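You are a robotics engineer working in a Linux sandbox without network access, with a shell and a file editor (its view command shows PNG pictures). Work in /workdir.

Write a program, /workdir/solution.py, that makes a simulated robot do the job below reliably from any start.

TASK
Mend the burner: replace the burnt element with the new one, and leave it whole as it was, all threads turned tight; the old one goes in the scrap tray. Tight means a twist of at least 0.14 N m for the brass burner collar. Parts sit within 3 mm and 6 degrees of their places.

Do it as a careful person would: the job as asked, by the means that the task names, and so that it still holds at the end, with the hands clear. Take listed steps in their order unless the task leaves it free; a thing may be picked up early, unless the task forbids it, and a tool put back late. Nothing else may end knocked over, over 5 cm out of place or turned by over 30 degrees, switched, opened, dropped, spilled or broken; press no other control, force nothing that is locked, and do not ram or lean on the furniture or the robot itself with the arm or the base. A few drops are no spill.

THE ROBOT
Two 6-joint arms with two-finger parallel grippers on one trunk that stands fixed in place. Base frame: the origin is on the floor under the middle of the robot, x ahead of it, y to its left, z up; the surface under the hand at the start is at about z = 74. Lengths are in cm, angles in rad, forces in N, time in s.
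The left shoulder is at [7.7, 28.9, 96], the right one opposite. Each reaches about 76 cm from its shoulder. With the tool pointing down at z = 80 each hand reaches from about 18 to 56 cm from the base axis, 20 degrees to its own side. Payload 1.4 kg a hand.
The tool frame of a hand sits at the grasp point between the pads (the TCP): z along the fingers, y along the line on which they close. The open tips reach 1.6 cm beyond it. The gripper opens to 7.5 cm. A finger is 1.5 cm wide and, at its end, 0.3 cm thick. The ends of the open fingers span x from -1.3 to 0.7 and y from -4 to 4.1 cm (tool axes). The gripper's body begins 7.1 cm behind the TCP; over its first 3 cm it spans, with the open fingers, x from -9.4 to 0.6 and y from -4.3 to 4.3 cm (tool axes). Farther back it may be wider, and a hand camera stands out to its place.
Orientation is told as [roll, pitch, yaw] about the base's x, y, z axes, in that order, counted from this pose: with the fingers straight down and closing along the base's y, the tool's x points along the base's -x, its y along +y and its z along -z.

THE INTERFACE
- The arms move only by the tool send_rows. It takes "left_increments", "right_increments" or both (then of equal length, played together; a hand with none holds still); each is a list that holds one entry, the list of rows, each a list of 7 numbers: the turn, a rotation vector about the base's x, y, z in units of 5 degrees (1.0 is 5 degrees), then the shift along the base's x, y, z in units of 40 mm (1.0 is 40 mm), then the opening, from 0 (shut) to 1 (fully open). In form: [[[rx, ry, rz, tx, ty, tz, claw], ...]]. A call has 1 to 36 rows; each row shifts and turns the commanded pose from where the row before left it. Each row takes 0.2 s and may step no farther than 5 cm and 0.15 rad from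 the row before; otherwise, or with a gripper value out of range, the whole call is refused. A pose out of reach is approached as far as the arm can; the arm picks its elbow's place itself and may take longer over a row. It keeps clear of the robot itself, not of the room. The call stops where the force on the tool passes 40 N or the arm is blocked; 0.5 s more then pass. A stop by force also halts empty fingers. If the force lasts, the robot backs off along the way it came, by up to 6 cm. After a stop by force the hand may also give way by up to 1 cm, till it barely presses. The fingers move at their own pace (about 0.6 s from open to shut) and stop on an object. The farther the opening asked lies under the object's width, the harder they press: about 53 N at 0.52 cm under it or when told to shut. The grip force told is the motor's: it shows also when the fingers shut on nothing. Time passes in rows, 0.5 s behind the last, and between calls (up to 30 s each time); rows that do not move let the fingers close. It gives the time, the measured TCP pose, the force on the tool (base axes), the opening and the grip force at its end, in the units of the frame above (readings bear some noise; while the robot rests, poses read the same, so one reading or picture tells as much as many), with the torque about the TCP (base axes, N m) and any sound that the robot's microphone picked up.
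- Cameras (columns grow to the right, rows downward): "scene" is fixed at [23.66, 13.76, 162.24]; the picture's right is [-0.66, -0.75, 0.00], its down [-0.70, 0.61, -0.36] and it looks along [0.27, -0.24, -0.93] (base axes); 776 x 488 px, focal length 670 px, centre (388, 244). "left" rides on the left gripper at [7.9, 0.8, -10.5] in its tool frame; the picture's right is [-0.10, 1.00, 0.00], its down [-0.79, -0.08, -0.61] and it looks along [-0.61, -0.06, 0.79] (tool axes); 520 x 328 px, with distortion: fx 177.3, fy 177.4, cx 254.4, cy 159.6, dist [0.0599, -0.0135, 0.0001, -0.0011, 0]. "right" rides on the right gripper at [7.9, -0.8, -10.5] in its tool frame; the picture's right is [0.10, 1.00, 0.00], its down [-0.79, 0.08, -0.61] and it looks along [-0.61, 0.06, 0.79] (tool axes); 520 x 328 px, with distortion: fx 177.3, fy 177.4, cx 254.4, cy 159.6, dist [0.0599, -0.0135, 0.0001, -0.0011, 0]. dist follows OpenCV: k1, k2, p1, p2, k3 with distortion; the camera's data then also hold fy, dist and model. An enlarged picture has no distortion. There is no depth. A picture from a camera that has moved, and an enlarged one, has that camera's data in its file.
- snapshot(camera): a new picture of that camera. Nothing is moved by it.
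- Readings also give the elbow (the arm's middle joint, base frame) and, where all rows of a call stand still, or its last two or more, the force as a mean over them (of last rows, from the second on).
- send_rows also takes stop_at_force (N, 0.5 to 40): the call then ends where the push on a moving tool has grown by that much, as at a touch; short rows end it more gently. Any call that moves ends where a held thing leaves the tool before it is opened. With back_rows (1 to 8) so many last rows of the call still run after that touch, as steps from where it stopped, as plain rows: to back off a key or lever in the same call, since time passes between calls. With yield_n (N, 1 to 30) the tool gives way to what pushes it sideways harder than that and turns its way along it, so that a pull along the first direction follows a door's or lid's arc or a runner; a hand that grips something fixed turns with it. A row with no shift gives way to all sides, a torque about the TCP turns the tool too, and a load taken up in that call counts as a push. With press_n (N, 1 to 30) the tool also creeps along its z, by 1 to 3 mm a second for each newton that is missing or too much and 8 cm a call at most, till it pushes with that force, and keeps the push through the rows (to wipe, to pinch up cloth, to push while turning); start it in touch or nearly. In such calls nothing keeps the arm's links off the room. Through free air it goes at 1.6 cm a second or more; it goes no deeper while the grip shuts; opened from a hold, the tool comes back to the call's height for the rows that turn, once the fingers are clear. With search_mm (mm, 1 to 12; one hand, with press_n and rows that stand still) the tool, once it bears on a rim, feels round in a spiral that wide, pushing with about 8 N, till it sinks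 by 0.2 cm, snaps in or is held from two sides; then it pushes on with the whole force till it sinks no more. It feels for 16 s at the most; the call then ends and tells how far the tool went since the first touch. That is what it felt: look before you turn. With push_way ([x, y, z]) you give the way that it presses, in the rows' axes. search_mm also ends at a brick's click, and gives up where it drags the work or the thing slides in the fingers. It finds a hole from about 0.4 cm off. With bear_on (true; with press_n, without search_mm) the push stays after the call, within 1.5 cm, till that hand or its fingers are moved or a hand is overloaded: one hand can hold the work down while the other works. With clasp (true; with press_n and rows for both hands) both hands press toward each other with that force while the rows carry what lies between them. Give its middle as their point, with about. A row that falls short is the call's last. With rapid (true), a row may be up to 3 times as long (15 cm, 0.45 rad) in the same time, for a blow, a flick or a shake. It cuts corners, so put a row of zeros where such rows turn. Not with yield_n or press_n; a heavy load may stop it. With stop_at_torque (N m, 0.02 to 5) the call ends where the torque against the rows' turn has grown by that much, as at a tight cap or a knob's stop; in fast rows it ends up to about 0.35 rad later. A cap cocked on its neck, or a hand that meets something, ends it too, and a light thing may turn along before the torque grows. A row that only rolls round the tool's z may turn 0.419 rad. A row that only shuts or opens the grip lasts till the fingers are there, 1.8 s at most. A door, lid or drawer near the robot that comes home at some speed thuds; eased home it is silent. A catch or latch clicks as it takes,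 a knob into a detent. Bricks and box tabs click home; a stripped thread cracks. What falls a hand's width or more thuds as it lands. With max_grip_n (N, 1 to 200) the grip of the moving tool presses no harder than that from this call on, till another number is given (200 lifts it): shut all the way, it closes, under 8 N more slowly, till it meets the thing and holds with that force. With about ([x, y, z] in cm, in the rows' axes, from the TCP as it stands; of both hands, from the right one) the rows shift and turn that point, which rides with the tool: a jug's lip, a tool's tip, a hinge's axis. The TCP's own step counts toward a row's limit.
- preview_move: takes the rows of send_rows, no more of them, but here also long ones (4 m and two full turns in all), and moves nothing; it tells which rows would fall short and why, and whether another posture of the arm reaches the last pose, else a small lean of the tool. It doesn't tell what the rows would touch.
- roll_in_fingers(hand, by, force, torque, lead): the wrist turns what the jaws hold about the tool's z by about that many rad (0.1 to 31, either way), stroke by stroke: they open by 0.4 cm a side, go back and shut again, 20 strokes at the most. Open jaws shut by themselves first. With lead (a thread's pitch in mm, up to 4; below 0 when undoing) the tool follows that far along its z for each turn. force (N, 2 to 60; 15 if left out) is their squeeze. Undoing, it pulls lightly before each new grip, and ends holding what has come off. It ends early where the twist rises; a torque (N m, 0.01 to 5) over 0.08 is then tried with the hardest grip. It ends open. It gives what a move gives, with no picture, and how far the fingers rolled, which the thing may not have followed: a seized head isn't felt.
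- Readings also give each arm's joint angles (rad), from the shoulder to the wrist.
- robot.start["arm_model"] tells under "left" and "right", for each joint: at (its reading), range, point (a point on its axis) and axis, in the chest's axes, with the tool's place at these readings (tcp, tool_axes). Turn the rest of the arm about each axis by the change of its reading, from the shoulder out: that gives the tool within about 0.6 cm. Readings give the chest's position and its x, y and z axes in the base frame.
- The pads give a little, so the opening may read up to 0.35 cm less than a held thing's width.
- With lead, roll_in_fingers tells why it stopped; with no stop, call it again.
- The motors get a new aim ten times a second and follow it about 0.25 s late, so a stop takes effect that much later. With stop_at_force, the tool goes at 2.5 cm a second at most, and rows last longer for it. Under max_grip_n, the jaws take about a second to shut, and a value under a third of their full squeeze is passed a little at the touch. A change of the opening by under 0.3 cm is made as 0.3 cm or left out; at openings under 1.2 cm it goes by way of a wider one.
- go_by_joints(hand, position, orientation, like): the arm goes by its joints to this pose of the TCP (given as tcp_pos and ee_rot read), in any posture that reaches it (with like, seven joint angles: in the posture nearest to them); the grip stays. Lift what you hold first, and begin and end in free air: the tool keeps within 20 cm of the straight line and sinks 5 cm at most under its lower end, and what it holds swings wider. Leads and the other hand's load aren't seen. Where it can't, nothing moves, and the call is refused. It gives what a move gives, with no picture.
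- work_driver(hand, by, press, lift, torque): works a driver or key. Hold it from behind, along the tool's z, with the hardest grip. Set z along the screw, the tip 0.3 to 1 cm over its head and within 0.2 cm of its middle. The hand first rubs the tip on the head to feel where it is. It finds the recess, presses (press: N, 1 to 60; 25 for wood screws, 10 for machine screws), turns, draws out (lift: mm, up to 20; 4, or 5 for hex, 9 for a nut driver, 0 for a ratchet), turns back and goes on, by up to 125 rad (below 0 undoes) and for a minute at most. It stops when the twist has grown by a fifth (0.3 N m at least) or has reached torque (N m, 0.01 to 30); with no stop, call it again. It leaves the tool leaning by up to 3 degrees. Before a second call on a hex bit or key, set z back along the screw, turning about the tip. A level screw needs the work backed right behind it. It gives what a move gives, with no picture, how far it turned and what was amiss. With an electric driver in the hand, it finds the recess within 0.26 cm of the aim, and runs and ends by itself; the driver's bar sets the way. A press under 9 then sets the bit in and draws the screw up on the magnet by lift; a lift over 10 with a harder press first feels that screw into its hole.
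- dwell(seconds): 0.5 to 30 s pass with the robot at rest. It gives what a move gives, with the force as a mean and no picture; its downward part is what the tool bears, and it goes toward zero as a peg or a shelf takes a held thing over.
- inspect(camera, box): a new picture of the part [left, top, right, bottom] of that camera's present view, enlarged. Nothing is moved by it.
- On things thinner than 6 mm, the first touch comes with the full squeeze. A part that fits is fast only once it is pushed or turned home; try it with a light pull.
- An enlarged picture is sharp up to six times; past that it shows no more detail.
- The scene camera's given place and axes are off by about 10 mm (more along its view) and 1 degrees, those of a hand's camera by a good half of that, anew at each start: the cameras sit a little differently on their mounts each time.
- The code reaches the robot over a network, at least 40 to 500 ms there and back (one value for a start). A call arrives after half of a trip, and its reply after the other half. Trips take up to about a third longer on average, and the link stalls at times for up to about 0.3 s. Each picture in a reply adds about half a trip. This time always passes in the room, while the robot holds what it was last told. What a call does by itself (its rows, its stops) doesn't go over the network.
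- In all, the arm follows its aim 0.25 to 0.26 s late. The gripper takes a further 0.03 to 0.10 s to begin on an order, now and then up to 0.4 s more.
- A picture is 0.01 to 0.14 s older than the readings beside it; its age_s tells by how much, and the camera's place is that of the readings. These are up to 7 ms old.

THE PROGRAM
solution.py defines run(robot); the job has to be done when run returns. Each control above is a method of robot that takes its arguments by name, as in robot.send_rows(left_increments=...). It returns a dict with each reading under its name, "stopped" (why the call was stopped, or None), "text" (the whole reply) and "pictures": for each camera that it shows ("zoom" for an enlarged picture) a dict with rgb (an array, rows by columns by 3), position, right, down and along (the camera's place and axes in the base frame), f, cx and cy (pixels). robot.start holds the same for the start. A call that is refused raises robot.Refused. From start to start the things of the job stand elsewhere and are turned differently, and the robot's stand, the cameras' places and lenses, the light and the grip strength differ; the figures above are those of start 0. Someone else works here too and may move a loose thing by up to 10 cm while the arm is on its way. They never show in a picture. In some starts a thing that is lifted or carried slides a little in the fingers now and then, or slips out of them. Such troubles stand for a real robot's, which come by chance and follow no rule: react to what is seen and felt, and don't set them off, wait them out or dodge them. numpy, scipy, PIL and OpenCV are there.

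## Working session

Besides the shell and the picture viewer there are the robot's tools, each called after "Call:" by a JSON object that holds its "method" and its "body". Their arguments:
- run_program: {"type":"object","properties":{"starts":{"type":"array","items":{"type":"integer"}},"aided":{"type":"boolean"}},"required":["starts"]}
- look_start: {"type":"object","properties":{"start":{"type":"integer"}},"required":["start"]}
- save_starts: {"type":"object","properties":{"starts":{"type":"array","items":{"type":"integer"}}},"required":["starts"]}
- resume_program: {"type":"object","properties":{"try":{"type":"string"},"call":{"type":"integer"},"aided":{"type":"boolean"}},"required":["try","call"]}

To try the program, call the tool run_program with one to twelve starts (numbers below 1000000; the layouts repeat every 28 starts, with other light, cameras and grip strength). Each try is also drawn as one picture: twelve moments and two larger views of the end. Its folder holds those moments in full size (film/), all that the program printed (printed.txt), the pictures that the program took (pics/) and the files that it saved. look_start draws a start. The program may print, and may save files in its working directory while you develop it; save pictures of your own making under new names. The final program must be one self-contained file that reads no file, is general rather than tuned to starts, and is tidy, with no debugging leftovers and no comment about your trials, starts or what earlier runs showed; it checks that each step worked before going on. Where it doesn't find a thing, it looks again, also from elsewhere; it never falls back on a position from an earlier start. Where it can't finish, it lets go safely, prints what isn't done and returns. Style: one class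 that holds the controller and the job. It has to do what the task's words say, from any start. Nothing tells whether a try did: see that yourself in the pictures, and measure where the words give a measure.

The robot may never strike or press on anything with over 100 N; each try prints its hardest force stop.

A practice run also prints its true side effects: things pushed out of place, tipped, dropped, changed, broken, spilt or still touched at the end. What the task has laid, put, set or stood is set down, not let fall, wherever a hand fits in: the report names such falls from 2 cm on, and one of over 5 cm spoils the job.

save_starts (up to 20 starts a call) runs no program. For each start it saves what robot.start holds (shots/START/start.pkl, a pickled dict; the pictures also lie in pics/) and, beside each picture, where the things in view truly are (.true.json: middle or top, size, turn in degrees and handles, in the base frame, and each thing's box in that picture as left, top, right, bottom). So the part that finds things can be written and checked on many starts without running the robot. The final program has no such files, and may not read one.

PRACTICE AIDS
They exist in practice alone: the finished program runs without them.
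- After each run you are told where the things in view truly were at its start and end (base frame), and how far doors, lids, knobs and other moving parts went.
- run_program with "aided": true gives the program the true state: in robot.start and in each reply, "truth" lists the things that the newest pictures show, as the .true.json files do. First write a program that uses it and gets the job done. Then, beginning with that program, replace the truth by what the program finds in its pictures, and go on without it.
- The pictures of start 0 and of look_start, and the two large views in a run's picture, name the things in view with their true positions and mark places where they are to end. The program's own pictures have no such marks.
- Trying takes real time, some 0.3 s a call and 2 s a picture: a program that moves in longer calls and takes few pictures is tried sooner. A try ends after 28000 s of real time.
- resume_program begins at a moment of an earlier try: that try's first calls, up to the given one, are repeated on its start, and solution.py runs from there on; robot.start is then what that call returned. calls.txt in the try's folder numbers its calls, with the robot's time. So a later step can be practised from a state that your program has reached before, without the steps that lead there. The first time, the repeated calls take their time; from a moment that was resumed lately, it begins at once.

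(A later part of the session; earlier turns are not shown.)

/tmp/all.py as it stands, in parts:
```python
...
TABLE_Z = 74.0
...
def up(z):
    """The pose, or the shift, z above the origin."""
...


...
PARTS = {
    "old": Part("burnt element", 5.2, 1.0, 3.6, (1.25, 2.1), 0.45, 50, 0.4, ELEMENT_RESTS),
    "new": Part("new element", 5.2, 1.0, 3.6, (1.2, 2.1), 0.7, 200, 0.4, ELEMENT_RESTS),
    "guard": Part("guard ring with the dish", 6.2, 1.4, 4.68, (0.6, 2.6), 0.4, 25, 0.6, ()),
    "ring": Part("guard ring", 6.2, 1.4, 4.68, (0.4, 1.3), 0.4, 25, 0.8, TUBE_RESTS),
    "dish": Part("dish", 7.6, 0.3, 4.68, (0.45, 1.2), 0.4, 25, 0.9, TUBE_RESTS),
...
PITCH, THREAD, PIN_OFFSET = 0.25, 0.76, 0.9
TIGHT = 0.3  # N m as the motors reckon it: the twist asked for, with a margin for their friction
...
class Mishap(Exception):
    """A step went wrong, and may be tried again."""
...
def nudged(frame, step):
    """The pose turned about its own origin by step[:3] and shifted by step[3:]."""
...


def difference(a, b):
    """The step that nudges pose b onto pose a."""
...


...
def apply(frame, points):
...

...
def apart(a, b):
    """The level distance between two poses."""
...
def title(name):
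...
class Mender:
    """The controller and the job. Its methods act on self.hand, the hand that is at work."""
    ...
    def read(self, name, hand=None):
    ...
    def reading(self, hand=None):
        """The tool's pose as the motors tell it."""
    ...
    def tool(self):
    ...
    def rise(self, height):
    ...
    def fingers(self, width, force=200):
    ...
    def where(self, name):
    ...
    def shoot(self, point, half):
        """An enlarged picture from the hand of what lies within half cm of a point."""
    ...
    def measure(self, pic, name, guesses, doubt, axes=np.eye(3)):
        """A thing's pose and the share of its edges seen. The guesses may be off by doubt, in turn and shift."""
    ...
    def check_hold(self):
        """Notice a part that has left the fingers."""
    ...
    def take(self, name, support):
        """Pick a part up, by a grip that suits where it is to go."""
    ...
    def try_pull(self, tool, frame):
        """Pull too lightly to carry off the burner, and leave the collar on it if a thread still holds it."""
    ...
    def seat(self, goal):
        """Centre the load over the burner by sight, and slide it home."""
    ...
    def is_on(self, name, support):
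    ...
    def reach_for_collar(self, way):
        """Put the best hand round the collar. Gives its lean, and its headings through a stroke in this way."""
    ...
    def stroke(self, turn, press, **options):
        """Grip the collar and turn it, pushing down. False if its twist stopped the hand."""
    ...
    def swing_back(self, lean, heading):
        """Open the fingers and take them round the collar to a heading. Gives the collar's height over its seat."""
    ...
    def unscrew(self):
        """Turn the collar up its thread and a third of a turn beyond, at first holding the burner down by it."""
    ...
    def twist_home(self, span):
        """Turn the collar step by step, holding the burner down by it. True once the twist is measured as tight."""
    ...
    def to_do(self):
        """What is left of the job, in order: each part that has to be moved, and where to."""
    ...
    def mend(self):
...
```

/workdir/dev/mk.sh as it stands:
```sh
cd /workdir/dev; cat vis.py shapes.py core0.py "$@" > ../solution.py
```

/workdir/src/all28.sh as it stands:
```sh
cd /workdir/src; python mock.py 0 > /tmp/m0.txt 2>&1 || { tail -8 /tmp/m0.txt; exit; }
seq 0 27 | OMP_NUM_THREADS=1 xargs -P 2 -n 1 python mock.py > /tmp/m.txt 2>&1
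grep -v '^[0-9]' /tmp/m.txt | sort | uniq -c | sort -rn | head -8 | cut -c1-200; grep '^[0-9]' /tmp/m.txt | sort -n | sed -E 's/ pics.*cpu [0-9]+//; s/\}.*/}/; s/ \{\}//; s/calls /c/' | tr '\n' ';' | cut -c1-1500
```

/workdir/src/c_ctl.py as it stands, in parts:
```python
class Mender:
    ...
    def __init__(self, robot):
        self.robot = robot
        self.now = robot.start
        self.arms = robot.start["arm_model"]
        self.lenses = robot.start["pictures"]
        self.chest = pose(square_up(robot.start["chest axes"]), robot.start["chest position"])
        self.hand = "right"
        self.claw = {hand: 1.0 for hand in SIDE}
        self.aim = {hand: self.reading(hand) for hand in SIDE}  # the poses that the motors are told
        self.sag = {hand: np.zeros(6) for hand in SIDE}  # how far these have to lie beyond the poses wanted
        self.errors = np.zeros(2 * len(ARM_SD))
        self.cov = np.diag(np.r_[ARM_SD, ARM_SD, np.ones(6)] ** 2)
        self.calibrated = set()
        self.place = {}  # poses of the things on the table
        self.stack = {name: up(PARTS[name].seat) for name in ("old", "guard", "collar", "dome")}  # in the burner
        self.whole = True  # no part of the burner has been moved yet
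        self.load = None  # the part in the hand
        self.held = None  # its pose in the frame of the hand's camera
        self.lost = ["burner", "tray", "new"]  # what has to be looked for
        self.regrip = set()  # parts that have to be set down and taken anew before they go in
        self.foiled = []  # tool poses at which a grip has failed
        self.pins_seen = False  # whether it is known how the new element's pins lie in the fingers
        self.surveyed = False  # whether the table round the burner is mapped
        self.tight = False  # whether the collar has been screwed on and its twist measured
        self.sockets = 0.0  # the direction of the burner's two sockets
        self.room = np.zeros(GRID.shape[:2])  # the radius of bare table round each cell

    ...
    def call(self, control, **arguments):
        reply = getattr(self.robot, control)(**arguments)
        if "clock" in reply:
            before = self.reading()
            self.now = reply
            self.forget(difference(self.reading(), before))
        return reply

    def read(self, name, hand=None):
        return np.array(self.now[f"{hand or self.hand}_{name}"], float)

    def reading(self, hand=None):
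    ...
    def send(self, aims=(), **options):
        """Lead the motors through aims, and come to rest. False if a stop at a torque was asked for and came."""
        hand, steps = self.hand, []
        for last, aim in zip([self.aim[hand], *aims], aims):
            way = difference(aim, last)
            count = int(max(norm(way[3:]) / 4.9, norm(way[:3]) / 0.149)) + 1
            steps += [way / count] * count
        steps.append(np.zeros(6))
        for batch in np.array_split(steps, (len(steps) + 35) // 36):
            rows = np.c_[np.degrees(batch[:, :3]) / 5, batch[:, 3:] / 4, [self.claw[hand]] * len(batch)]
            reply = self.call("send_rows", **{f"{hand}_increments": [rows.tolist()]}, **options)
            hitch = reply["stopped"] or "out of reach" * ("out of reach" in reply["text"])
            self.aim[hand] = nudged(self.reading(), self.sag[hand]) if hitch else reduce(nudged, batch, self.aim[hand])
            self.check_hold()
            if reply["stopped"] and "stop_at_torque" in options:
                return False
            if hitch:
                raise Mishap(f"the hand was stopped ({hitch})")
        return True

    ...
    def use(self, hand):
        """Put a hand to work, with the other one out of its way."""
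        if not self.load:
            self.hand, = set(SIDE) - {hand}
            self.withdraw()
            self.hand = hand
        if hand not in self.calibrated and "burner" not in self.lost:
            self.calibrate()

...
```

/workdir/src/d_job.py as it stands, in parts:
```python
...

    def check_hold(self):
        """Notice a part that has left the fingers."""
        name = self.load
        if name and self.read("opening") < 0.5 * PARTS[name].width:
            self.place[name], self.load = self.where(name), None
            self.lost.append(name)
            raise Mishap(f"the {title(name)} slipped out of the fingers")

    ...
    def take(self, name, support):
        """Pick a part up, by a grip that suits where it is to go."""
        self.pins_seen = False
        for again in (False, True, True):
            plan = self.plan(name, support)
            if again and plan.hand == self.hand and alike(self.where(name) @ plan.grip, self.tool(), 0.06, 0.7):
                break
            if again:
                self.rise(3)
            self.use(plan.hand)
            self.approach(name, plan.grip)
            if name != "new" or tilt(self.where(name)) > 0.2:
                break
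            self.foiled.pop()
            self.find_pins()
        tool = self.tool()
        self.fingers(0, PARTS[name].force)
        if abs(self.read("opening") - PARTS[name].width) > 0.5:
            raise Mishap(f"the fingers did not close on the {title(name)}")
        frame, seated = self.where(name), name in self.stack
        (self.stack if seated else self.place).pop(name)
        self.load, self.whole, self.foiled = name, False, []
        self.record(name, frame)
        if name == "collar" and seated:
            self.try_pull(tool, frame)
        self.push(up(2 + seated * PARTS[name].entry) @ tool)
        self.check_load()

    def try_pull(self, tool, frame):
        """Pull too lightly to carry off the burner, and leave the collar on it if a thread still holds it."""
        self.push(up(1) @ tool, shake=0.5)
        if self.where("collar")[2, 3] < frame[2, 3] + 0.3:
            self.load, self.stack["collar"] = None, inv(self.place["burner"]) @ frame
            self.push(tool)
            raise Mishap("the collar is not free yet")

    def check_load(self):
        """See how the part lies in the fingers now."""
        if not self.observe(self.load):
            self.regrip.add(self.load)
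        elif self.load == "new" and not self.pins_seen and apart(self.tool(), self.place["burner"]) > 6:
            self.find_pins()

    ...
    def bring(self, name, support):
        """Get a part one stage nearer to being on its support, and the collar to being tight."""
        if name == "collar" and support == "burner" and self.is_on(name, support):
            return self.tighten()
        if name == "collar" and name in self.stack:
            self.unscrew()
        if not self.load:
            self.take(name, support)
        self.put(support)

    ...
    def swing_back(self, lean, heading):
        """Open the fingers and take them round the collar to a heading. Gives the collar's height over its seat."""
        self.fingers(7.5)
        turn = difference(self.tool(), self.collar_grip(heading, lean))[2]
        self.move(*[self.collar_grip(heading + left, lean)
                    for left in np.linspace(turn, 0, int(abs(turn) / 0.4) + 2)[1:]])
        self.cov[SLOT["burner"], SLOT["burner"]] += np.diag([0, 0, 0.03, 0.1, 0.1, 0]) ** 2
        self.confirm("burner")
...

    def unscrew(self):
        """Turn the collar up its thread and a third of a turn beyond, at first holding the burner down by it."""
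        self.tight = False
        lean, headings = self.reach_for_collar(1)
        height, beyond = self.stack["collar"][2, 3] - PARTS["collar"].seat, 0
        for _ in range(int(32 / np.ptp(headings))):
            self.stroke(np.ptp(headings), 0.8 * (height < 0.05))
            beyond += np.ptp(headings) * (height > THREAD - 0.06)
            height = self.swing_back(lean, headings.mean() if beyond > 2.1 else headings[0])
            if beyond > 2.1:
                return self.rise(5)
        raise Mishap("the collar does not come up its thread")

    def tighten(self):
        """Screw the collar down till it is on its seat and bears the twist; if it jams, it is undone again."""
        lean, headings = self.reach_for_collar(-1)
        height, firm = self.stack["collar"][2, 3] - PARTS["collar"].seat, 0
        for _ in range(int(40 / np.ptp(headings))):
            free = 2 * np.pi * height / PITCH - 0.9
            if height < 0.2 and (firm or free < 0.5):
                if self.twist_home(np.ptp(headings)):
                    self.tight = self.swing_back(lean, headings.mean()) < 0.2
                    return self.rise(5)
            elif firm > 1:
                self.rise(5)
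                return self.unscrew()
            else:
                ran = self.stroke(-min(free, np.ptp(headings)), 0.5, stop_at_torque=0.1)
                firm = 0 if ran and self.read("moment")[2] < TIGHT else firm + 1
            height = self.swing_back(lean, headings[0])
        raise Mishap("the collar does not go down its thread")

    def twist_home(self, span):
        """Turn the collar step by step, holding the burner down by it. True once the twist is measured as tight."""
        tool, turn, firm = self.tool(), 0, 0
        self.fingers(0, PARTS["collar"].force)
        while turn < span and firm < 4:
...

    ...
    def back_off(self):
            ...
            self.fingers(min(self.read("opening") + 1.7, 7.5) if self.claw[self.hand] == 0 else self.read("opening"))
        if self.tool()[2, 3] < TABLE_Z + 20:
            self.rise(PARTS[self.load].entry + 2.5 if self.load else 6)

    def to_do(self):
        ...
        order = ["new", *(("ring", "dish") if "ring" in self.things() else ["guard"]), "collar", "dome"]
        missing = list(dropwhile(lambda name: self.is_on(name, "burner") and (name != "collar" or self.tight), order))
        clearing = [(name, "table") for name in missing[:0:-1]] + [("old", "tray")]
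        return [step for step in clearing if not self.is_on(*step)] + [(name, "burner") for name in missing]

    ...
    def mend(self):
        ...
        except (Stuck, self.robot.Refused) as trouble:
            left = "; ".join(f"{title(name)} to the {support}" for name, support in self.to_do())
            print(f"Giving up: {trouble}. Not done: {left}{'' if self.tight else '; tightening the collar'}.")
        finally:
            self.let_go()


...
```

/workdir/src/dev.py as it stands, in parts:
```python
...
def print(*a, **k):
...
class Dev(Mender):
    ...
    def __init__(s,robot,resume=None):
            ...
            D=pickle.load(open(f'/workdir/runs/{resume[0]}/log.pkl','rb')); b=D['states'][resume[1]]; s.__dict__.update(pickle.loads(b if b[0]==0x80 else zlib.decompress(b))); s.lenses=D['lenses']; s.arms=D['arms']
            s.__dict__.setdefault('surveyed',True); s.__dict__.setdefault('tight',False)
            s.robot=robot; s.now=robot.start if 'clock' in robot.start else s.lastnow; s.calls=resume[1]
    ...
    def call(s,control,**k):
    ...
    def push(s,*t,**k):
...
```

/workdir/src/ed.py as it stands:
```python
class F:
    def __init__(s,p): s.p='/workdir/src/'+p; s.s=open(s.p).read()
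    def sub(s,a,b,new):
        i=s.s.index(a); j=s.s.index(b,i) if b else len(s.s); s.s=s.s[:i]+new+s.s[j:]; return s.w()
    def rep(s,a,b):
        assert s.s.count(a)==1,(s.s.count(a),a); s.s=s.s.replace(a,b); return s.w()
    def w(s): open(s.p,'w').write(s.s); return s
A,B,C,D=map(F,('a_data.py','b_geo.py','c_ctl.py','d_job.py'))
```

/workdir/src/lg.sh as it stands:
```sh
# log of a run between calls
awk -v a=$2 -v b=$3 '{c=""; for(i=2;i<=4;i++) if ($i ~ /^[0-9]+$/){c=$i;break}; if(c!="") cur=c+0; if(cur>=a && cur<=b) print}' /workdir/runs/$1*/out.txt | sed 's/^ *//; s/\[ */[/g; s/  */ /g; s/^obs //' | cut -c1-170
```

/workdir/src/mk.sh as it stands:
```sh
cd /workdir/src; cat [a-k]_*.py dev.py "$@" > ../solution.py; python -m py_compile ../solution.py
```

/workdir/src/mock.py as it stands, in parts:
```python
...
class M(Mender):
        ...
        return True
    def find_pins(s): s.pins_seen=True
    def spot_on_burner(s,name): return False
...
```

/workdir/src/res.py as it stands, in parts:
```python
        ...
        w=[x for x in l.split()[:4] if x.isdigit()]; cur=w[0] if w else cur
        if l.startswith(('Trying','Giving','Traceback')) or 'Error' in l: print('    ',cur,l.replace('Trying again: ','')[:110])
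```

```bash
cd /workdir/src && python - <<'E'
from ed import *
C.rep('''        self.tight = False  # whether the collar has been screwed on and its twist measured
''','''        self.thread = "on"  # the collar's thread: "on", "off", or "tight" once its twist has been measured
''')
C.sub('''            reply = self.call("send_rows"''','''            self.check_hold()''','''            before = self.reading()
            reply = self.call("send_rows", **{f"{hand}_increments": [rows.tolist()]}, **options)
            hitch = reply["stopped"] or "out of reach" * ("out of reach" in reply["text"])
            if reply["stopped"]:
                self.aim[hand] = nudged(self.reading(), self.sag[hand])
            else:
                self.aim[hand] = reduce(nudged, [difference(self.reading(), before)] if hitch else batch, self.aim[hand])
''')
D.rep('''            self.try_pull(tool, frame)
''','''            self.try_pull(tool, inv(self.place["burner"]) @ frame)
''')
D.sub('''    def try_pull(''','''    def check_load''','''    def try_pull(self, tool, seated):
        """Lift the collar a little, and leave it on the burner if that is seen to come along."""
        self.push(up(1.8) @ tool, shake=0.5)
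        pic = self.shoot(apply(self.place["burner"], (0, 0, 3)), 7)
        burner, share = self.measure(pic, "burner", [self.place["burner"]], (0.05, 0.05, 0.05, 0.4, 0.4, 0.6))
        if share > 0.5 and (inv(burner) @ self.where("collar"))[2, 3] < seated[2, 3] + 0.5:
            self.load, self.stack["collar"], self.thread = None, seated, "on"
            self.push(tool)
            raise Mishap("the collar is not free yet")

''')
D.rep('''        if name == "collar" and name in self.stack:
            self.unscrew()''','''        if name == "collar" and name in self.stack and self.thread != "off":
            self.unscrew()''')
D.rep('''        self.fingers(7.5)
        turn = difference''','''        self.push(self.tool())
        self.fingers(7.5)
        turn = difference''')
D.rep('''        """Open the fingers and take them round the collar to a heading. Gives the collar's height over its seat."""''','''        """Stop pushing, open the fingers and take them round to a heading. Gives the collar's height over its seat."""''')
D.sub('''    def unscrew(self):''','''    def twist_home''','''    def unscrew(self):
        """Turn the collar up its thread till it rises no more, at first holding the burner down by it."""
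        lean, headings = self.reach_for_collar(1)
        height, heights, span = self.stack["collar"][2, 3] - PARTS["collar"].seat, [], np.ptp(headings)
        count = int(np.ceil(4 / span))
        for _ in range(int(40 / span)):
            self.thread = "off" if height > THREAD - 0.2 else "on"
            self.stroke(span, 0.8 * (height < 0.05))
            height = self.swing_back(lean, headings[0])
            heights.append(height)
            if self.thread == "off" and len(heights) > count and height - heights[-1 - count] < 0.07:
                return self.rise(5)
        raise Mishap("the collar does not come up its thread")

    def tighten(self):
        """Screw the collar down till it is on its seat and bears the twist; if it jams, it is put on anew."""
        lean, headings = self.reach_for_collar(-1)
        height, firm = self.stack["collar"][2, 3] - PARTS["collar"].seat, 0
        for _ in range(int(40 / np.ptp(headings))):
            free, self.thread = 2 * np.pi * height / PITCH - 0.9, "on"
            if height < 0.2 and (firm or free < 0.5):
                if self.twist_home(np.ptp(headings)):
                    self.thread = "tight" if self.swing_back(lean, headings.mean()) < 0.2 else "on"
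                    return self.rise(5)
            elif firm > 1:
                self.rise(5)
                if height < THREAD - 0.1:
                    self.unscrew()
                return self.take("collar", "burner")
            else:
                ran = self.stroke(-min(free, np.ptp(headings)), 0.5, stop_at_torque=0.1)
                firm = 0 if ran and self.read("moment")[2] < TIGHT else firm + 1
            height = self.swing_back(lean, headings[0])
        raise Mishap("the collar does not go down its thread")

''')
D.rep('''        missing = list(dropwhile(lambda name: self.is_on(name, "burner") and (name != "collar" or self.tight), order))
''','''        loose = [] if self.thread == "tight" else ["collar"]
        missing = list(dropwhile(lambda name: self.is_on(name, "burner") and name not in loose, order))
''')
D.rep('''            left = "; ".join(f"{title(name)} to the {support}" for name, support in self.to_do())
            print(f"Giving up: {trouble}. Not done: {left}{'' if self.tight else '; tightening the collar'}.")
''','''            left = [f"{title(name)} to the {support}" for name, support in self.to_do()]
            left += ["tightening the collar"] * (self.thread != "tight")
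            print(f"Giving up: {trouble}. Not done: {'; '.join(left)}.")
''')
D.rep('''        if not self.load:
            self.fingers(min(''','''        if not self.load:
            self.push(self.tool())
            self.fingers(min(''')
E
sed -i "s/s.__dict__.setdefault('tight',False)/s.__dict__.setdefault('thread','tight' if s.__dict__.get('tight') else 'on')/" dev.py; grep -n "self.tight\b" [a-k]_*.py; sh lg.sh 029_start8 150 175 | grep -v '^mv' | cut -c1-150
```

```text
150 collar 0.79 [29.03 6.5 74.22] t0.4 y45 true [29.3, 5.3, 76.5] t0 y84 err [-0.27 1.18 0.27]
>take guard table 150 284.2 r [29.26 6.41 83.93] F [-2.9, -3.7, -1.3] M [0.03, 0.01, 0.04] op 7.45 0.1
153 burner 0.71 [47.85 -7.75 74. ] t0.1 y9 true [47.6, -9.1, 77.1] t0 y-83 err [0.25 1.35 0. ]
154 guard S 0.84 [47.75 -7.8 80.21] t1.1 y9 true [47.5, -9.2, 81.1] t0 y-83 err [0.23 1.4 -0.04]
156 burner 0.80 [47.84 -7.72 74. ] t0.1 y9 true [47.6, -9.1, 77.1] t0 y-83 err [0.25 1.38 0. ]
!! 158 stopped in row 7 (right hand): the held thing left the tool; the commanded pose is now the measured one ['stopped in row 7 (right hand): the he
Trying again: the hand was stopped (stopped in row 7 (right hand): the held thing left the tool; the commanded pose is now the measured one).
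>back_off 158 301.5 r [47.53 -8.01 85.9 ] F [1.7, 1.3, 1.4] M [-0.01, 0.03, -0.06] op 2.63 0.0
Trying again: the guard ring with the dish slipped out of the fingers.
>back_off 159 303.3 r [47.43 -7.91 89.77] F [-0.9, -0.3, -1.0] M [0.01, -0.03, 0.01] op 0.0 24.5
>find guard 161 307.1 r [47.4 -7.86 95.99] F [-1.2, -1.5, -0.6] M [-0.01, -0.01, 0.01] op 1.69 0.0
164 burner 0.67 [47.84 -7.72 74. ] t0.1 y9 true [47.6, -9.1, 77.1] t0 y-83 err [0.24 1.38 0. ]
>take guard table 165 309.8 r [46.84 -8.11 92.8 ] F [0.9, 1.1, 0.2] M [0.02, 0.0, 0.0] op 1.69 0.0
168 burner 0.73 [47.82 -7.68 74. ] t0.1 y9 true [47.6, -9.1, 77.1] t0 y-83 err [0.23 1.42 0. ]
169 guard S 0.81 [47.65 -7.75 80.44] t1.3 y9 true [47.5, -9.2, 81.1] t0 y-80 err [0.17 1.46 0.19]
171 burner 0.76 [47.83 -7.7 74. ] t0.1 y9 true [47.6, -9.1, 77.1] t0 y-83 err [0.23 1.4 0. ]
174 guard H 0.80 [47.7 -7.78 83.59] t0.9 y9 true [47.5, -9.1, 84.2] t0 y-80 err [0.21 1.33 0.24]
>put table 174 324.3 r [47.43 -7.94 85.97] F [5.5, 2.8, -1.2] M [-0.03, 0.01, 0.01] op 4.61 21.2
```

```bash
cd /workdir/src && python - <<'E'
from ed import *
C.rep('''            self.check_hold()
''','''            self.check_hold(slipped="left the tool" in hitch)
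''')
D.rep('''    def check_hold(self):''','''    def check_hold(self, slipped):''')
D.rep('''        if name and self.read("opening") < 0.5 * PARTS[name].width:''','''        if name and (slipped or self.read("opening") < 0.5 * PARTS[name].width):''')
D.sub('''        if not self.load:
            self.push(self.tool())''','''        if self.tool()[2, 3] < TABLE_Z + 20''','''        if not self.load and self.claw[self.hand] == 0:
            with suppress(Mishap):
                self.push(self.tool())
            self.fingers(self.read("opening") + 1.7)
''')
E
sed -i "s/    def find_pins(s): s.pins_seen=True/&\n    def measure(s,pic,name,g,d): return g[0],1/" mock.py; sh all28.sh | cut -c1-300
cat > x11.py <<'E'
LIMIT=1300
import random
seen=Counter(); _push=Dev.push
def push(s,*t,**k):
    if s.load and getattr(s,'fresh_grip',0):
        s.fresh_grip=0; key=(s.load,apart(s.tool(),s.place['burner'])<3); seen[key]+=1
        if seen[key]==1:
            g=random.Random(int(s.now['clock']*10)); h=g.uniform(.8,2+PARTS[s.load].entry*key[1]); T=s.tool(); print('DROP',s.calls,key,round(h,1))
            _push(s,up(h)@T); n=s.load; s.load=None
            s.claw[s.hand]=min(1,(s.read('opening')+.8)/7.5); _push(s,up(h+.3)@T); _push(s,up(h+3)@T); s.load=n; s.claw[s.hand]=0; s.check_hold(True)
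    return _push(s,*t,**k)
Dev.push=push
_f=Mender.fingers
def fingers(s,w,*a): _f(s,w,*a); s.fresh_grip=w==0
Dev.fingers=fingers
def job(b): b.mend()
E
sh mk.sh x11.py
```

```text
     36 Trying again: the collar does not come up its thread.
     26 The burner is mended.
      2 Giving up: a step failed again and again. Not done: collar to the burner; dome to the burner; tightening the collar.
0 t836 c273;1 t832 c273;2 t834 c273;3 t827 c273;4 t829 c273;5 t835 c273;6 t829 c273;7 t843 c273;8 t836 c273;9 t875 c280;10 t833 c273;11 t832 c273;12 t835 c273;13 t837 c273;14 t859 c273;15 t833 c273;16 t2521 c853;17 t835 c273;18 t860 c278;19 t835 c273;20 t866 c280;21 t827 c273;22 t836 c273;23 t837 c2
```

Call:
{"method": "run_program", "body": {"starts": [20,22,23,24], "aided": true}}

```text
start 20: the program ran to its end; ended at 1371 s after 835 calls; force stops 0; side effects: none; picture: runs/031_start20/film.png
truly, at the start (base frame, cm): incense burner middle [37.1, 10.4, 77.1], turned -66.0 degrees; new element middle [57.1, 17.9, 75.2], turned 33.0 degrees; pierced copper dome middle [37.1, 10.4, 86.5], turned -66.0 degrees; brass burner collar middle [37.1, 10.4, 81.7], turned -66.0 degrees; scrap tray top [44.3, 27.9, 74.4], turned -176.0 degrees; scrap tray middle [44.3, 27.9, 75.1], turned -176.0 degrees; spares block middle [55.7, 4.1, 74.8], turned -45.0 degrees; leaflet middle [61.6, 43.2, 87.3], turned -47.0 degrees; kohl pencil box middle [16.1, 55.0, 74.8], turned -48.0 degrees
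truly, at the end (base frame, cm): incense burner middle [37.1, 10.4, 77.1], turned -66.0 degrees; new element middle [37.1, 10.5, 80.4], turned 114.0 degrees; pierced copper dome middle [37.1, 10.3, 86.5], turned -17.0 degrees; brass burner collar middle [37.1, 10.4, 81.7], turned -159.0 degrees; burnt element middle [45.2, 28.0, 75.6], turned -43.0 degrees; scrap tray top [44.3, 27.9, 74.4], turned -176.0 degrees; scrap tray middle [44.3, 27.9, 75.1], turned -176.0 degrees; leaflet middle [61.6, 43.2, 87.3], turned -47.0 degrees; kohl pencil box middle [16.1, 55.0, 74.8], turned -48.0 degrees; nose pin box middle [19.4, 61.9, 74.9], turned -41.0 degrees

start 22: the program ran to its end; ended at 1017 s after 566 calls; force stops 0; side effects: none; picture: runs/031_start22/film.png
truly, at the start (base frame, cm): incense burner middle [47.3, -13.1, 77.1], turned -88.0 degrees; new element middle [42.9, -24.0, 75.2], turned -78.0 degrees; pierced copper dome middle [47.3, -13.1, 86.5], turned -88.0 degrees; brass burner collar middle [47.3, -13.1, 81.7], turned -88.0 degrees; scrap tray top [47.3, 8.0, 74.4], turned -90.0 degrees; spares block middle [47.3, -36.5, 74.8], turned -90.0 degrees; scrap tray middle [47.3, 8.0, 75.1], turned -90.0 degrees; pink mailer right inner wall middle [43.1, 35.1, 74.1], turned to 0.0 degrees (shut 90.0, open 0.0); leaflet middle [70.6, -12.4, 87.3], turned -77.0 degrees; kohl pencil box middle [55.3, 27.5, 74.8], turned -93.0 degrees; pink mailer right wall top middle [43.1, 38.5, 74.1], turned to 0.0 degrees (shut 90.0, open 0.0); pink mailer right front ear middle [34.4, 43.0, 74.1], turned to -0.0 degrees (shut 90.0, open 0.0)
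truly, at the end (base frame, cm): incense burner middle [47.1, -13.2, 77.1], turned -88.0 degrees; new element middle [47.1, -13.3, 80.4], turned -86.0 degrees; pierced copper dome middle [47.2, -13.2, 86.5], turned -71.0 degrees; brass burner collar middle [47.1, -13.2, 81.7], turned -169.0 degrees; burnt element middle [48.0, 8.5, 75.6], turned -47.0 degrees; scrap tray top [47.3, 8.0, 74.4], turned -90.0 degrees; pink mailer right front ear middle [34.4, 43.0, 74.1], turned to -0.0 degrees (shut 90.0, open 0.0); pink mailer right inner wall middle [43.1, 35.1, 74.1], turned to 0.0 degrees (shut 90.0, open 0.0); spares block middle [47.3, -36.5, 74.8], turned -90.0 degrees; pink mailer right wall top middle [43.1, 38.5, 74.1], turned to 0.0 degrees (shut 90.0, open 0.0); pink mailer right outer wall middle [43.1, 42.0, 74.1], turned to -0.0 degrees (shut 90.0, open 0.0); pink mailer front wall middle [34.3, 55.0, 74.1], turned to 0.0 degrees (shut 90.0, open 0.0); pink mailer right back ear middle [51.8, 43.0, 74.1], turned to 0.0 degrees (shut 90.0, open 0.0); kohl pencil box middle [55.3, 27.5, 74.8], turned -93.0 degrees; pink mailer middle [43.1, 55.0, 74.1], turned -90.0 degrees; pink mailer back wall middle [51.9, 55.0, 74.1], turned to -0.0 degrees (shut 90.0, open 0.0)
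truly, parts that move: pink mailer right inner wall turns from 90 (shut) to 0 (open) degrees: 0 at the start, 0 to 0 on the way, 0 at the end; pink mailer right wall top turns from 90 (shut) to 0 (open) degrees: 0 at the start, 0 to 0 on the way, 0 at the end; pink mailer right front ear turns from 90 (shut) to 0 (open) degrees: -0 at the start, -0 to -0 on the way, -0 at the end; pink mailer right outer wall turns from 90 (shut) to 0 (open) degrees: -0 at the start, -0 to -0 on the way, -0 at the end; pink mailer front wall turns from 90 (shut) to 0 (open) degrees: 0 at the start, 0 to 0 on the way, 0 at the end; pink mailer right back ear turns from 90 (shut) to 0 (open) degrees: 0 at the start, 0 to 0 on the way, 0 at the end; pink mailer back wall turns from 90 (shut) to 0 (open) degrees: -0 at the start, -0 to -0 on the way, -0 at the end

start 23: the program ran to its end; ended at 899 s after 547 calls; force stops 0; side effects: none; picture: runs/031_start23/film.png
truly, at the start (base frame, cm): incense burner middle [39.2, -15.5, 77.1], turned -31.0 degrees; new element middle [37.1, -27.5, 75.2], turned 69.0 degrees; pierced copper dome middle [39.2, -15.5, 86.5], turned -31.0 degrees; brass burner collar middle [39.2, -15.5, 81.7], turned -31.0 degrees; scrap tray top [42.3, 8.0, 74.4], turned -90.0 degrees; scrap tray middle [42.3, 8.0, 75.1], turned -90.0 degrees; spares block middle [42.3, -36.5, 74.8], turned -90.0 degrees; leaflet middle [63.4, -13.8, 87.3], turned -104.0 degrees; kohl pencil box middle [50.3, 27.5, 74.8], turned -93.0 degrees; pink mailer right inner wall middle [38.1, 35.1, 74.1], turned to 0.0 degrees (shut 90.0, open 0.0)
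truly, at the end (base frame, cm): incense burner middle [38.9, -15.6, 77.1], turned -28.0 degrees; new element middle [38.9, -15.7, 80.4], turned -27.0 degrees; pierced copper dome middle [39.0, -15.6, 86.5], turned 63.0 degrees; brass burner collar middle [38.9, -15.6, 81.7], turned -118.0 degrees; burnt element middle [42.9, 8.6, 75.6], turned -15.0 degrees; scrap tray top [42.3, 8.0, 74.4], turned -90.0 degrees; pink mailer right inner wall middle [38.1, 35.1, 74.1], turned to 0.0 degrees (shut 90.0, open 0.0); pink mailer right wall top middle [38.1, 38.5, 74.1], turned to 0.0 degrees (shut 90.0, open 0.0); spares block middle [42.4, -36.5, 74.8], turned -91.0 degrees; pink mailer right front ear middle [29.4, 43.0, 74.1], turned to -0.0 degrees (shut 90.0, open 0.0); pink mailer right outer wall middle [38.1, 42.0, 74.1], turned to -0.0 degrees (shut 90.0, open 0.0); pink mailer right back ear middle [46.8, 43.0, 74.1], turned to 0.0 degrees (shut 90.0, open 0.0); kohl pencil box middle [50.3, 27.5, 74.8], turned -93.0 degrees; pink mailer front wall middle [29.3, 55.0, 74.1], turned to 0.0 degrees (shut 90.0, open 0.0); pink mailer middle [38.1, 55.0, 74.1], turned -90.0 degrees; nose pin box middle [57.5, 30.0, 74.9], turned -86.0 degrees
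truly, parts that move: pink mailer right inner wall turns from 90 (shut) to 0 (open) degrees: 0 at the start, 0 to 0 on the way, 0 at the end; pink mailer right wall top turns from 90 (shut) to 0 (open) degrees: 0 at the start, 0 to 0 on the way, 0 at the end; pink mailer right front ear turns from 90 (shut) to 0 (open) degrees: -0 at the start, -0 to -0 on the way, -0 at the end; pink mailer right outer wall turns from 90 (shut) to 0 (open) degrees: -0 at the start, -0 to -0 on the way, -0 at the end; pink mailer right back ear turns from 90 (shut) to 0 (open) degrees: 0 at the start, 0 to 0 on the way, 0 at the end; pink mailer front wall turns from 90 (shut) to 0 (open) degrees: 0 at the start, 0 to 0 on the way, 0 at the end; pink mailer right lid wing turns from 90 (shut) to 0 (open) degrees: 0 at the start, 0 to 0 on the way, 0 at the end

start 24: the program ran to its end; ended at 957 s after 603 calls; force stops 0; side effects: none; picture: runs/031_start24/film.png
truly, at the start (base frame, cm): incense burner middle [33.1, -15.2, 77.1], turned -90.0 degrees; new element middle [45.9, -40.2, 75.2], turned 99.0 degrees; pierced copper dome middle [33.1, -15.2, 86.5], turned -90.0 degrees; brass burner collar middle [33.1, -15.2, 81.7], turned -90.0 degrees; scrap tray top [34.6, -0.4, 74.4], turned 103.0 degrees; scrap tray middle [34.6, -0.4, 75.1], turned 103.0 degrees; spares block middle [37.3, -31.5, 74.8], turned -90.0 degrees; leaflet middle [57.5, -2.1, 87.3], turned -77.0 degrees; red stone bangle middle [25.3, -58.7, 74.6], turned 90.0 degrees; gold stone bangle middle [34.0, -58.7, 74.8], turned 90.0 degrees; white stone bangle middle [42.7, -58.7, 74.6], turned 90.0 degrees; kohl pencil box middle [45.3, 32.5, 74.8], turned -93.0 degrees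; velvet roll middle [51.4, -58.7, 78.6], turned 90.0 degrees; pink mailer right inner wall middle [33.1, 40.1, 74.1], turned to 0.0 degrees (shut 90.0, open 0.0)
truly, at the end (base frame, cm): incense burner middle [33.0, -15.3, 77.1], turned -90.0 degrees; new element middle [33.0, -15.3, 80.4], turned 91.0 degrees; pierced copper dome middle [33.0, -15.3, 86.5], turned -47.0 degrees; brass burner collar middle [33.0, -15.3, 81.7], turned 173.0 degrees; burnt element middle [35.4, -0.1, 75.6], turned -93.0 degrees; scrap tray top [34.6, -0.4, 74.4], turned 103.0 degrees; spares block middle [37.3, -31.5, 74.8], turned -90.0 degrees; pink mailer right inner wall middle [33.1, 40.1, 74.1], turned to 0.0 degrees (shut 90.0, open 0.0); pink mailer right wall top middle [33.1, 43.5, 74.1], turned to 0.0 degrees (shut 90.0, open 0.0); kohl pencil box middle [45.3, 32.5, 74.8], turned -93.0 degrees; pink mailer right outer wall middle [33.1, 47.0, 74.1], turned to -0.0 degrees (shut 90.0, open 0.0); pink mailer right front ear middle [24.4, 48.0, 74.1], turned to -0.0 degrees (shut 90.0, open 0.0); pink mailer right back ear middle [41.7, 48.0, 74.1], turned to 0.0 degrees (shut 90.0, open 0.0); nose pin box middle [52.5, 35.0, 74.9], turned -86.0 degrees; pink mailer right lid wing middle [50.6, 49.0, 74.1], turned to 0.0 degrees (shut 90.0, open 0.0); gold stone bangle middle [34.0, -58.7, 74.8], turned 90.0 degrees
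truly, parts that move: pink mailer right inner wall turns from 90 (shut) to 0 (open) degrees: 0 at the start, 0 to 0 on the way, 0 at the end; pink mailer right wall top turns from 90 (shut) to 0 (open) degrees: 0 at the start, 0 to 0 on the way, 0 at the end; pink mailer right outer wall turns from 90 (shut) to 0 (open) degrees: -0 at the start, -0 to -0 on the way, -0 at the end; pink mailer right front ear turns from 90 (shut) to 0 (open) degrees: -0 at the start, -0 to -0 on the way, -0 at the end; pink mailer right back ear turns from 90 (shut) to 0 (open) degrees: 0 at the start, 0 to 0 on the way, 0 at the end; pink mailer right lid wing turns from 90 (shut) to 0 (open) degrees: 0 at the start, 0 to 0 on the way, 0 at the end
```

```bash
cd /workdir/src && sed -i "s/l.startswith(('Trying','Giving','Traceback'))/l.startswith(('Trying','Giving','Traceback','DROP')) and not ('slipped' in l and 'DROP' in ''.join(txt))/" res.py; python res.py 031
```

```text
031_start20 burner 0.0/0 tray 0.0/0 block 0.0/0 new 80.4 dish 82.4 collar 81.7 dome 86.5 old 75.6 calls 835 clock 1371.2 real 1322 cpu 158
     68 DROP 68 ('dome', np.True_) 1.0
     179 DROP 179 ('collar', np.True_) 3.2
     212 the guard ring and the dish have come apart.
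     241 DROP 241 ('ring', np.True_) 1.2
     301 DROP 301 ('old', np.True_) 2.7
     335 the new element is not where it was.
     353 DROP 353 ('new', np.False_) 2.0
     406 DROP 406 ('ring', np.False_) 1.1
     452 the dish is not where it was.
     483 the dish is not where it was.
     501 DROP 501 ('dish', np.False_) 1.1
     553 the dish is not where it was.
     651 DROP 651 ('collar', np.False_) 1.5
     795 DROP 795 ('dome', np.False_) 1.9
031_start22 burner 0.2/0 tray 0.0/0 block 0.0/0 new 80.4 dish 82.4 collar 81.7 dome 86.5 old 75.6 calls 566 clock 1017.0 real 1027 cpu 34
     37 DROP 37 ('dome', np.True_) 1.5
     148 DROP 148 ('collar', np.True_) 3.5
     184 DROP 184 ('guard', np.True_) 2.3
     217 DROP 217 ('old', np.True_) 1.5
     251 DROP 251 ('new', np.False_) 1.0
     263 the new element is not where it was.
     337 DROP 337 ('guard', np.False_) 1.2
     378 DROP 378 ('collar', np.False_) 0.9
     527 DROP 527 ('dome', np.False_) 1.0
031_start23 burner 0.3/3 tray 0.0/0 block 0.1/-1 new 80.4 dish 82.4 collar 81.7 dome 86.5 old 75.6 calls 547 clock 898.7 real 957 cpu 34
     38 DROP 38 ('dome', np.True_) 2.3
     146 DROP 146 ('collar', np.True_) 3.9
     182 DROP 182 ('guard', np.True_) 0.9
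     215 DROP 215 ('old', np.True_) 1.4
     249 DROP 249 ('new', np.False_) 1.9
     304 DROP 304 ('guard', np.False_) 1.2
     370 DROP 370 ('collar', np.False_) 1.3
     511 DROP 511 ('dome', np.False_) 1.7
031_start24 burner 0.1/0 tray 0.0/0 block 0.0/0 new 80.4 dish 82.4 collar 81.7 dome 86.5 old 75.6 calls 603 clock 957.0 real 1038 cpu 43
     38 DROP 38 ('dome', np.True_) 2.3
     146 DROP 146 ('collar', np.True_) 3.8
     184 DROP 184 ('guard', np.True_) 2.4
     217 DROP 217 ('old', np.True_) 1.3
     257 DROP 257 ('new', np.False_) 1.0
     355 DROP 355 ('guard', np.False_) 1.3
     406 DROP 406 ('collar', np.False_) 1.6
     557 DROP 557 ('dome', np.False_) 0.8
```

```bash
cd /workdir/src && ls && wc -l [a-k]_*.py && cat a_data.py
```

```text
a_data.py
all28.sh
b_geo.py
br.sh
c_ctl.py
d_job.py
dev.py
ed.py
f1.py
g1.py
g2.py
g3.py
g4.py
g5.py
g6.py
lg.sh
m1.py
mk.sh
mock.py
mv.py
o1.py
o2.py
o3.py
o4.py
o5.py
o6.py
o7.py
off.py
old
r1.py
r2.py
rel.py
res.py
room.py
rp.py
sh.py
sh2.py
smoke.py
tw.py
us.py
x1.py
x10.py
x11.py
x2.py
x3.py
x4.py
x5.py
x6.py
x7.py
x8.py
x9.py
  143 a_data.py
  446 b_geo.py
  555 c_ctl.py
  520 d_job.py
 1664 total
"""Mend the incense burner: take it apart, change the element and put it together again.

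Every thing is a solid of known profile, and its pose is measured by fitting that solid's edges
to enlarged pictures of the hand cameras. Sightings of the burner and of the hand's own fingers
also feed a Kalman filter that learns how the arm and its camera differ from their readings.
Lengths are in cm, angles in rad, and poses are 4x4 matrices.
"""
from collections import Counter, namedtuple
from contextlib import suppress
from functools import reduce
from itertools import dropwhile, islice, product

import cv2
import numpy as np
from numpy.linalg import inv, norm
from scipy.spatial.transform import Rotation

TABLE_Z = 74.0
ZENITH = np.array([40.0, 0, 5000])
SIDE = {"left": 1, "right": -1}

TABLE, WOOD, GOLD, BRASS, RIM = (170, 165, 140), (58, 28, 22), (110, 70, 22), (140, 92, 20), (105, 70, 15)
COPPER, CLAY, STEEL, SHADE, RED = (135, 55, 18), (160, 70, 38), (140, 130, 105), (84, 73, 61), (140, 30, 22)
GLAZE, DIM = (175, 85, 45), (73, 62, 50)
WHITE, GREY, COIL, SOOT, EMBER = (200, 195, 175), (145, 135, 105), (140, 70, 30), (62, 50, 40), (85, 42, 28)


def element(top, side, coil):
    rings = [(r, 2.4, colour) for r, colour in zip((1.27, 1.13, 0.87, 0.72, 0.46, 0.32), (top, coil) * 3)]
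    return [(0, 1, side), (1.67, 1.03, side), (1.8, 1.13, side), (1.8, 2.3, side), (1.71, 2.38, top), *rings,
            (0, 2.4, top)]


# Profiles: radius, height, and the colour of the face that ends there.
SHAPES = {
    "base": [(0, 0.2, WOOD), (5.5, 0.23, WOOD), (5.52, 0.44, WOOD), (5.54, 1.31, GOLD), (5.52, 1.59, WOOD),
             (3.04, 3.02, WOOD), (3.05, 3.52, GOLD), (3.67, 4.5, WOOD), (3.64, 5, GOLD), (0, 5, WOOD)],
    "neck": [(0, 5, BRASS), (2.5, 5, BRASS), (2.5, 6, BRASS), (2.33, 6.22, BRASS), (0, 6.2, BRASS)],
    "collar": [(2.55, 0, BRASS), (2.96, 0.02, BRASS), (2.99, 1.7, BRASS), (2.85, 2.1, BRASS), (2.83, 3.8, BRASS),
               (2.89, 4.1, BRASS), (2.95, 5.1, BRASS), (2.61, 5.1, RIM), (2.4, 4.3, BRASS), (2, 4.28, BRASS),
               (2.06, 3.94, RIM), (2.45, 3.9, RIM), (2.55, 0, RIM)],
    "dome": [(0, 0, COPPER), (2.3, 0, COPPER), (2.4, 0.7, COPPER), (2.91, 0.68, COPPER), (2.81, 1.53, COPPER),
             (2.52, 2.18, COPPER), (1.89, 2.98, COPPER), (1.05, 3.5, COPPER), (0.39, 3.76, COPPER),
             (0.68, 4.18, COPPER), (0.68, 5.28, COPPER), (0.2, 5.8, COPPER), (0, 5.8, COPPER)],
    "ring": [(1.9, 0, CLAY), (2.34, 0, GLAZE), (2.34, 1.7, CLAY), (1.4, 1.7, GLAZE), (1.4, 1.45, CLAY),
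             (1.9, 1.45, GLAZE), (1.9, 0, CLAY)],
    "dish": [(0, 0, STEEL), (1.35, 0, SHADE), (1.35, 0.3, STEEL), (2.34, 0.3, SHADE), (2.34, 1.5, STEEL),
             (2.1, 1.5, SHADE), (2.1, 0.5, SOOT), (0, 0.5, DIM)],
    "old": element(SOOT, SOOT, EMBER),
    "new": element(WHITE, GREY, COIL),
    "pin": [(0, 0, BRASS), (0.07, 0, BRASS), (0.17, 0.2, BRASS), (0.17, 1, BRASS)],
    "tray": [(0, 0, RED), (5, 0, RED), (5, 2.2, RED), (4.6, 2.2, RED), (4.6, 0.4, RED), (0, 0.4, RED)],
}
SQUARE = {"base", "tray"}


def up(z):
    """The pose, or the shift, z above the origin."""
    out = np.eye(4)
    out[2, 3] = z
    return out


# The solids of each thing. The guard ring and the dish that sits in it are moved as one, unless they come apart.
BODIES = {
    "burner": [("base", up(0)), ("neck", up(0))],
    "tray": [("tray", np.diag([1.2, 1, 1, 1]))],
    "guard": [("ring", up(0)), ("dish", up(1.4))],
    **{name: [(name, up(0))] for name in ("dome", "collar", "dish", "ring", "old", "new")},
}

# seat: height of the part's foot in the whole burner; entry: how far it slides on to get there;
# width, band: its width at the grip, and the heights between which the finger tips may end;
# lean, force: the best lean of the hand, and its grip; rights: the tilt from which it stands up by itself;
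# rests: the tilts at which it can lie.
Part = namedtuple("Part", "title seat entry width band lean force rights rests")
ELEMENT_RESTS, TUBE_RESTS = (0.52, np.pi / 2, np.pi), (np.pi / 2, np.pi)
PARTS = {
    "old": Part("burnt element", 5.2, 1.0, 3.6, (1.25, 2.1), 0.45, 50, 0.4, ELEMENT_RESTS),
    "new": Part("new element", 5.2, 1.0, 3.6, (1.2, 2.1), 0.7, 200, 0.4, ELEMENT_RESTS),
    "guard": Part("guard ring with the dish", 6.2, 1.4, 4.68, (0.6, 2.6), 0.4, 25, 0.6, ()),
    "ring": Part("guard ring", 6.2, 1.4, 4.68, (0.4, 1.3), 0.4, 25, 0.8, TUBE_RESTS),
    "dish": Part("dish", 7.6, 0.3, 4.68, (0.45, 1.2), 0.4, 25, 0.9, TUBE_RESTS),
    "collar": Part("collar", 5.2, 3.2, 5.9, (1.2, 4.5), 0.25, 35, 0.6, TUBE_RESTS),
    "dome": Part("dome", 9.6, 0.7, 1.36, (4.05, 5.4), 0.35, 30, 0.8, (2.15,)),
}
PITCH, THREAD, PIN_OFFSET = 0.25, 0.76, 0.9
TIGHT = 0.3  # N m as the motors reckon it: the twist asked for, with a margin for their friction

# How a thing shows from above: its radius and height, and the bounds of its tone.
Look = namedtuple("Look", "radius height low high")
LOOKS = {
    "burner": Look(6, 3, (-9, 0.27, 0), (-0.8, 0.7, 0.55)),
    "tray": Look(5.5, 1, (-9, 0.8, -1), (0, 9, 0.45)),
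    "new": Look(2, 2, (-0.7, -1, -1), (9, 0.35, 0.35)),
    "old": Look(1.8, 2, (-9, 0, -1), (-0.6, 0.7, 0.4)),
    "guard": Look(2.3, 2, (-9, -1, -1), (-0.3, 0.9, 0.65)),
    "ring": Look(2.3, 1.5, (-9, 0.5, 0.2), (9, 1, 0.8)),
    "dish": Look(2.3, 1, (-9, -1, -1), (-0.25, 0.35, 0.45)),
    "collar": Look(3, 3, (-9, 0.15, 0.55), (9, 0.7, 9)),
    "dome": Look(2.7, 2.5, (-9, 0.45, 0.45), (9, 0.95, 1.1)),
}

# The table's surface in front of the robot, cell by cell.
CELL = 0.5
GRID = np.dstack(np.broadcast_arrays(*np.ogrid[15:80:CELL, -70:70:CELL], TABLE_Z))

# The outline of a finger as its camera sees it, from the middle of its pad.
FINGER = np.array([(0.7, 1.92, -4.5), (0.7, 1.3, -3), (0.7, 0.62, -1.3), (0.7, 0.2, 1.55), (0.55, 0, 1.6),
                   (-0.8, 0, 1.6), (-2.09, 0, 0), (-4.62, 0.23, -2.4)])

# Points on the hand behind its finger tips (tool frame), each with the room that it needs.
HULL = np.array([(7.9, 0, -10.5, 3.5)] + [(x, y * s, z, 1) for s in (1, 0, -1) for x, y, z in (
    (0.7, 4.5, -4), (-5, 4.5, -3), (0.6, 5, -7.1), (-4.4, 5, -7.1), (-9.4, 5, -7.1), (0.6, 5, -14),
    (-9.4, 5, -14), (-12, 4, -18), (-12, 4, -26), (-4, 4, -26))])

# For each joint: how far it trails its aim by friction, how near its ends it may come, and from where on it is strained.
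FRICTION = np.array([3, 5, 0, 5, 4, 5, 3]) / 1000
MARGIN, COMFORT = np.array([0.05, 0.05, 0, 0.25, 0.03, 0.2, 0.08]), np.array([0.15, 0.15, 0, 0.4, 0.15, 0.3, 0.25])

# How far an arm may differ from its readings: for each joint its zero, its sag under load, its scale
# and its play; then turn and shift of the arm's stand, of the tool from place to place, and of the camera.
ARM_SD = np.r_[[0.035] * 7, 0.001, 0.002, 0.001, 0.003, 0.006, 0.01, 0.005, [0.008] * 5, 0.003, 0.003, [0.0008] * 7,
               [0.004] * 3, [0.1] * 3, [0.003] * 3, [0.05] * 3, [0.01] * 3, [0.45] * 3]
JOINTS, PLAY, STAND, DRIFT, MOUNT = slice(0, 28), slice(21, 28), slice(28, 34), slice(34, 40), slice(40, 46)
SLOT = {"left": slice(0, 46), "right": slice(46, 92), "burner": slice(92, 98)}
EDGE_NOISE = 2.0

# A fitted pose, with the share of its edges that were met and the information matrix that they give.
Fit = namedtuple("Fit", "share frame info")

# A way to move a part: the tool's pose on the part, and the part's pose on the burner, the tray or the table.
Plan = namedtuple("Plan", "cost hand grip support goal")


class Mishap(Exception):
    """A step went wrong, and may be tried again."""


class Stuck(Exception):
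    """The job cannot go on."""
```

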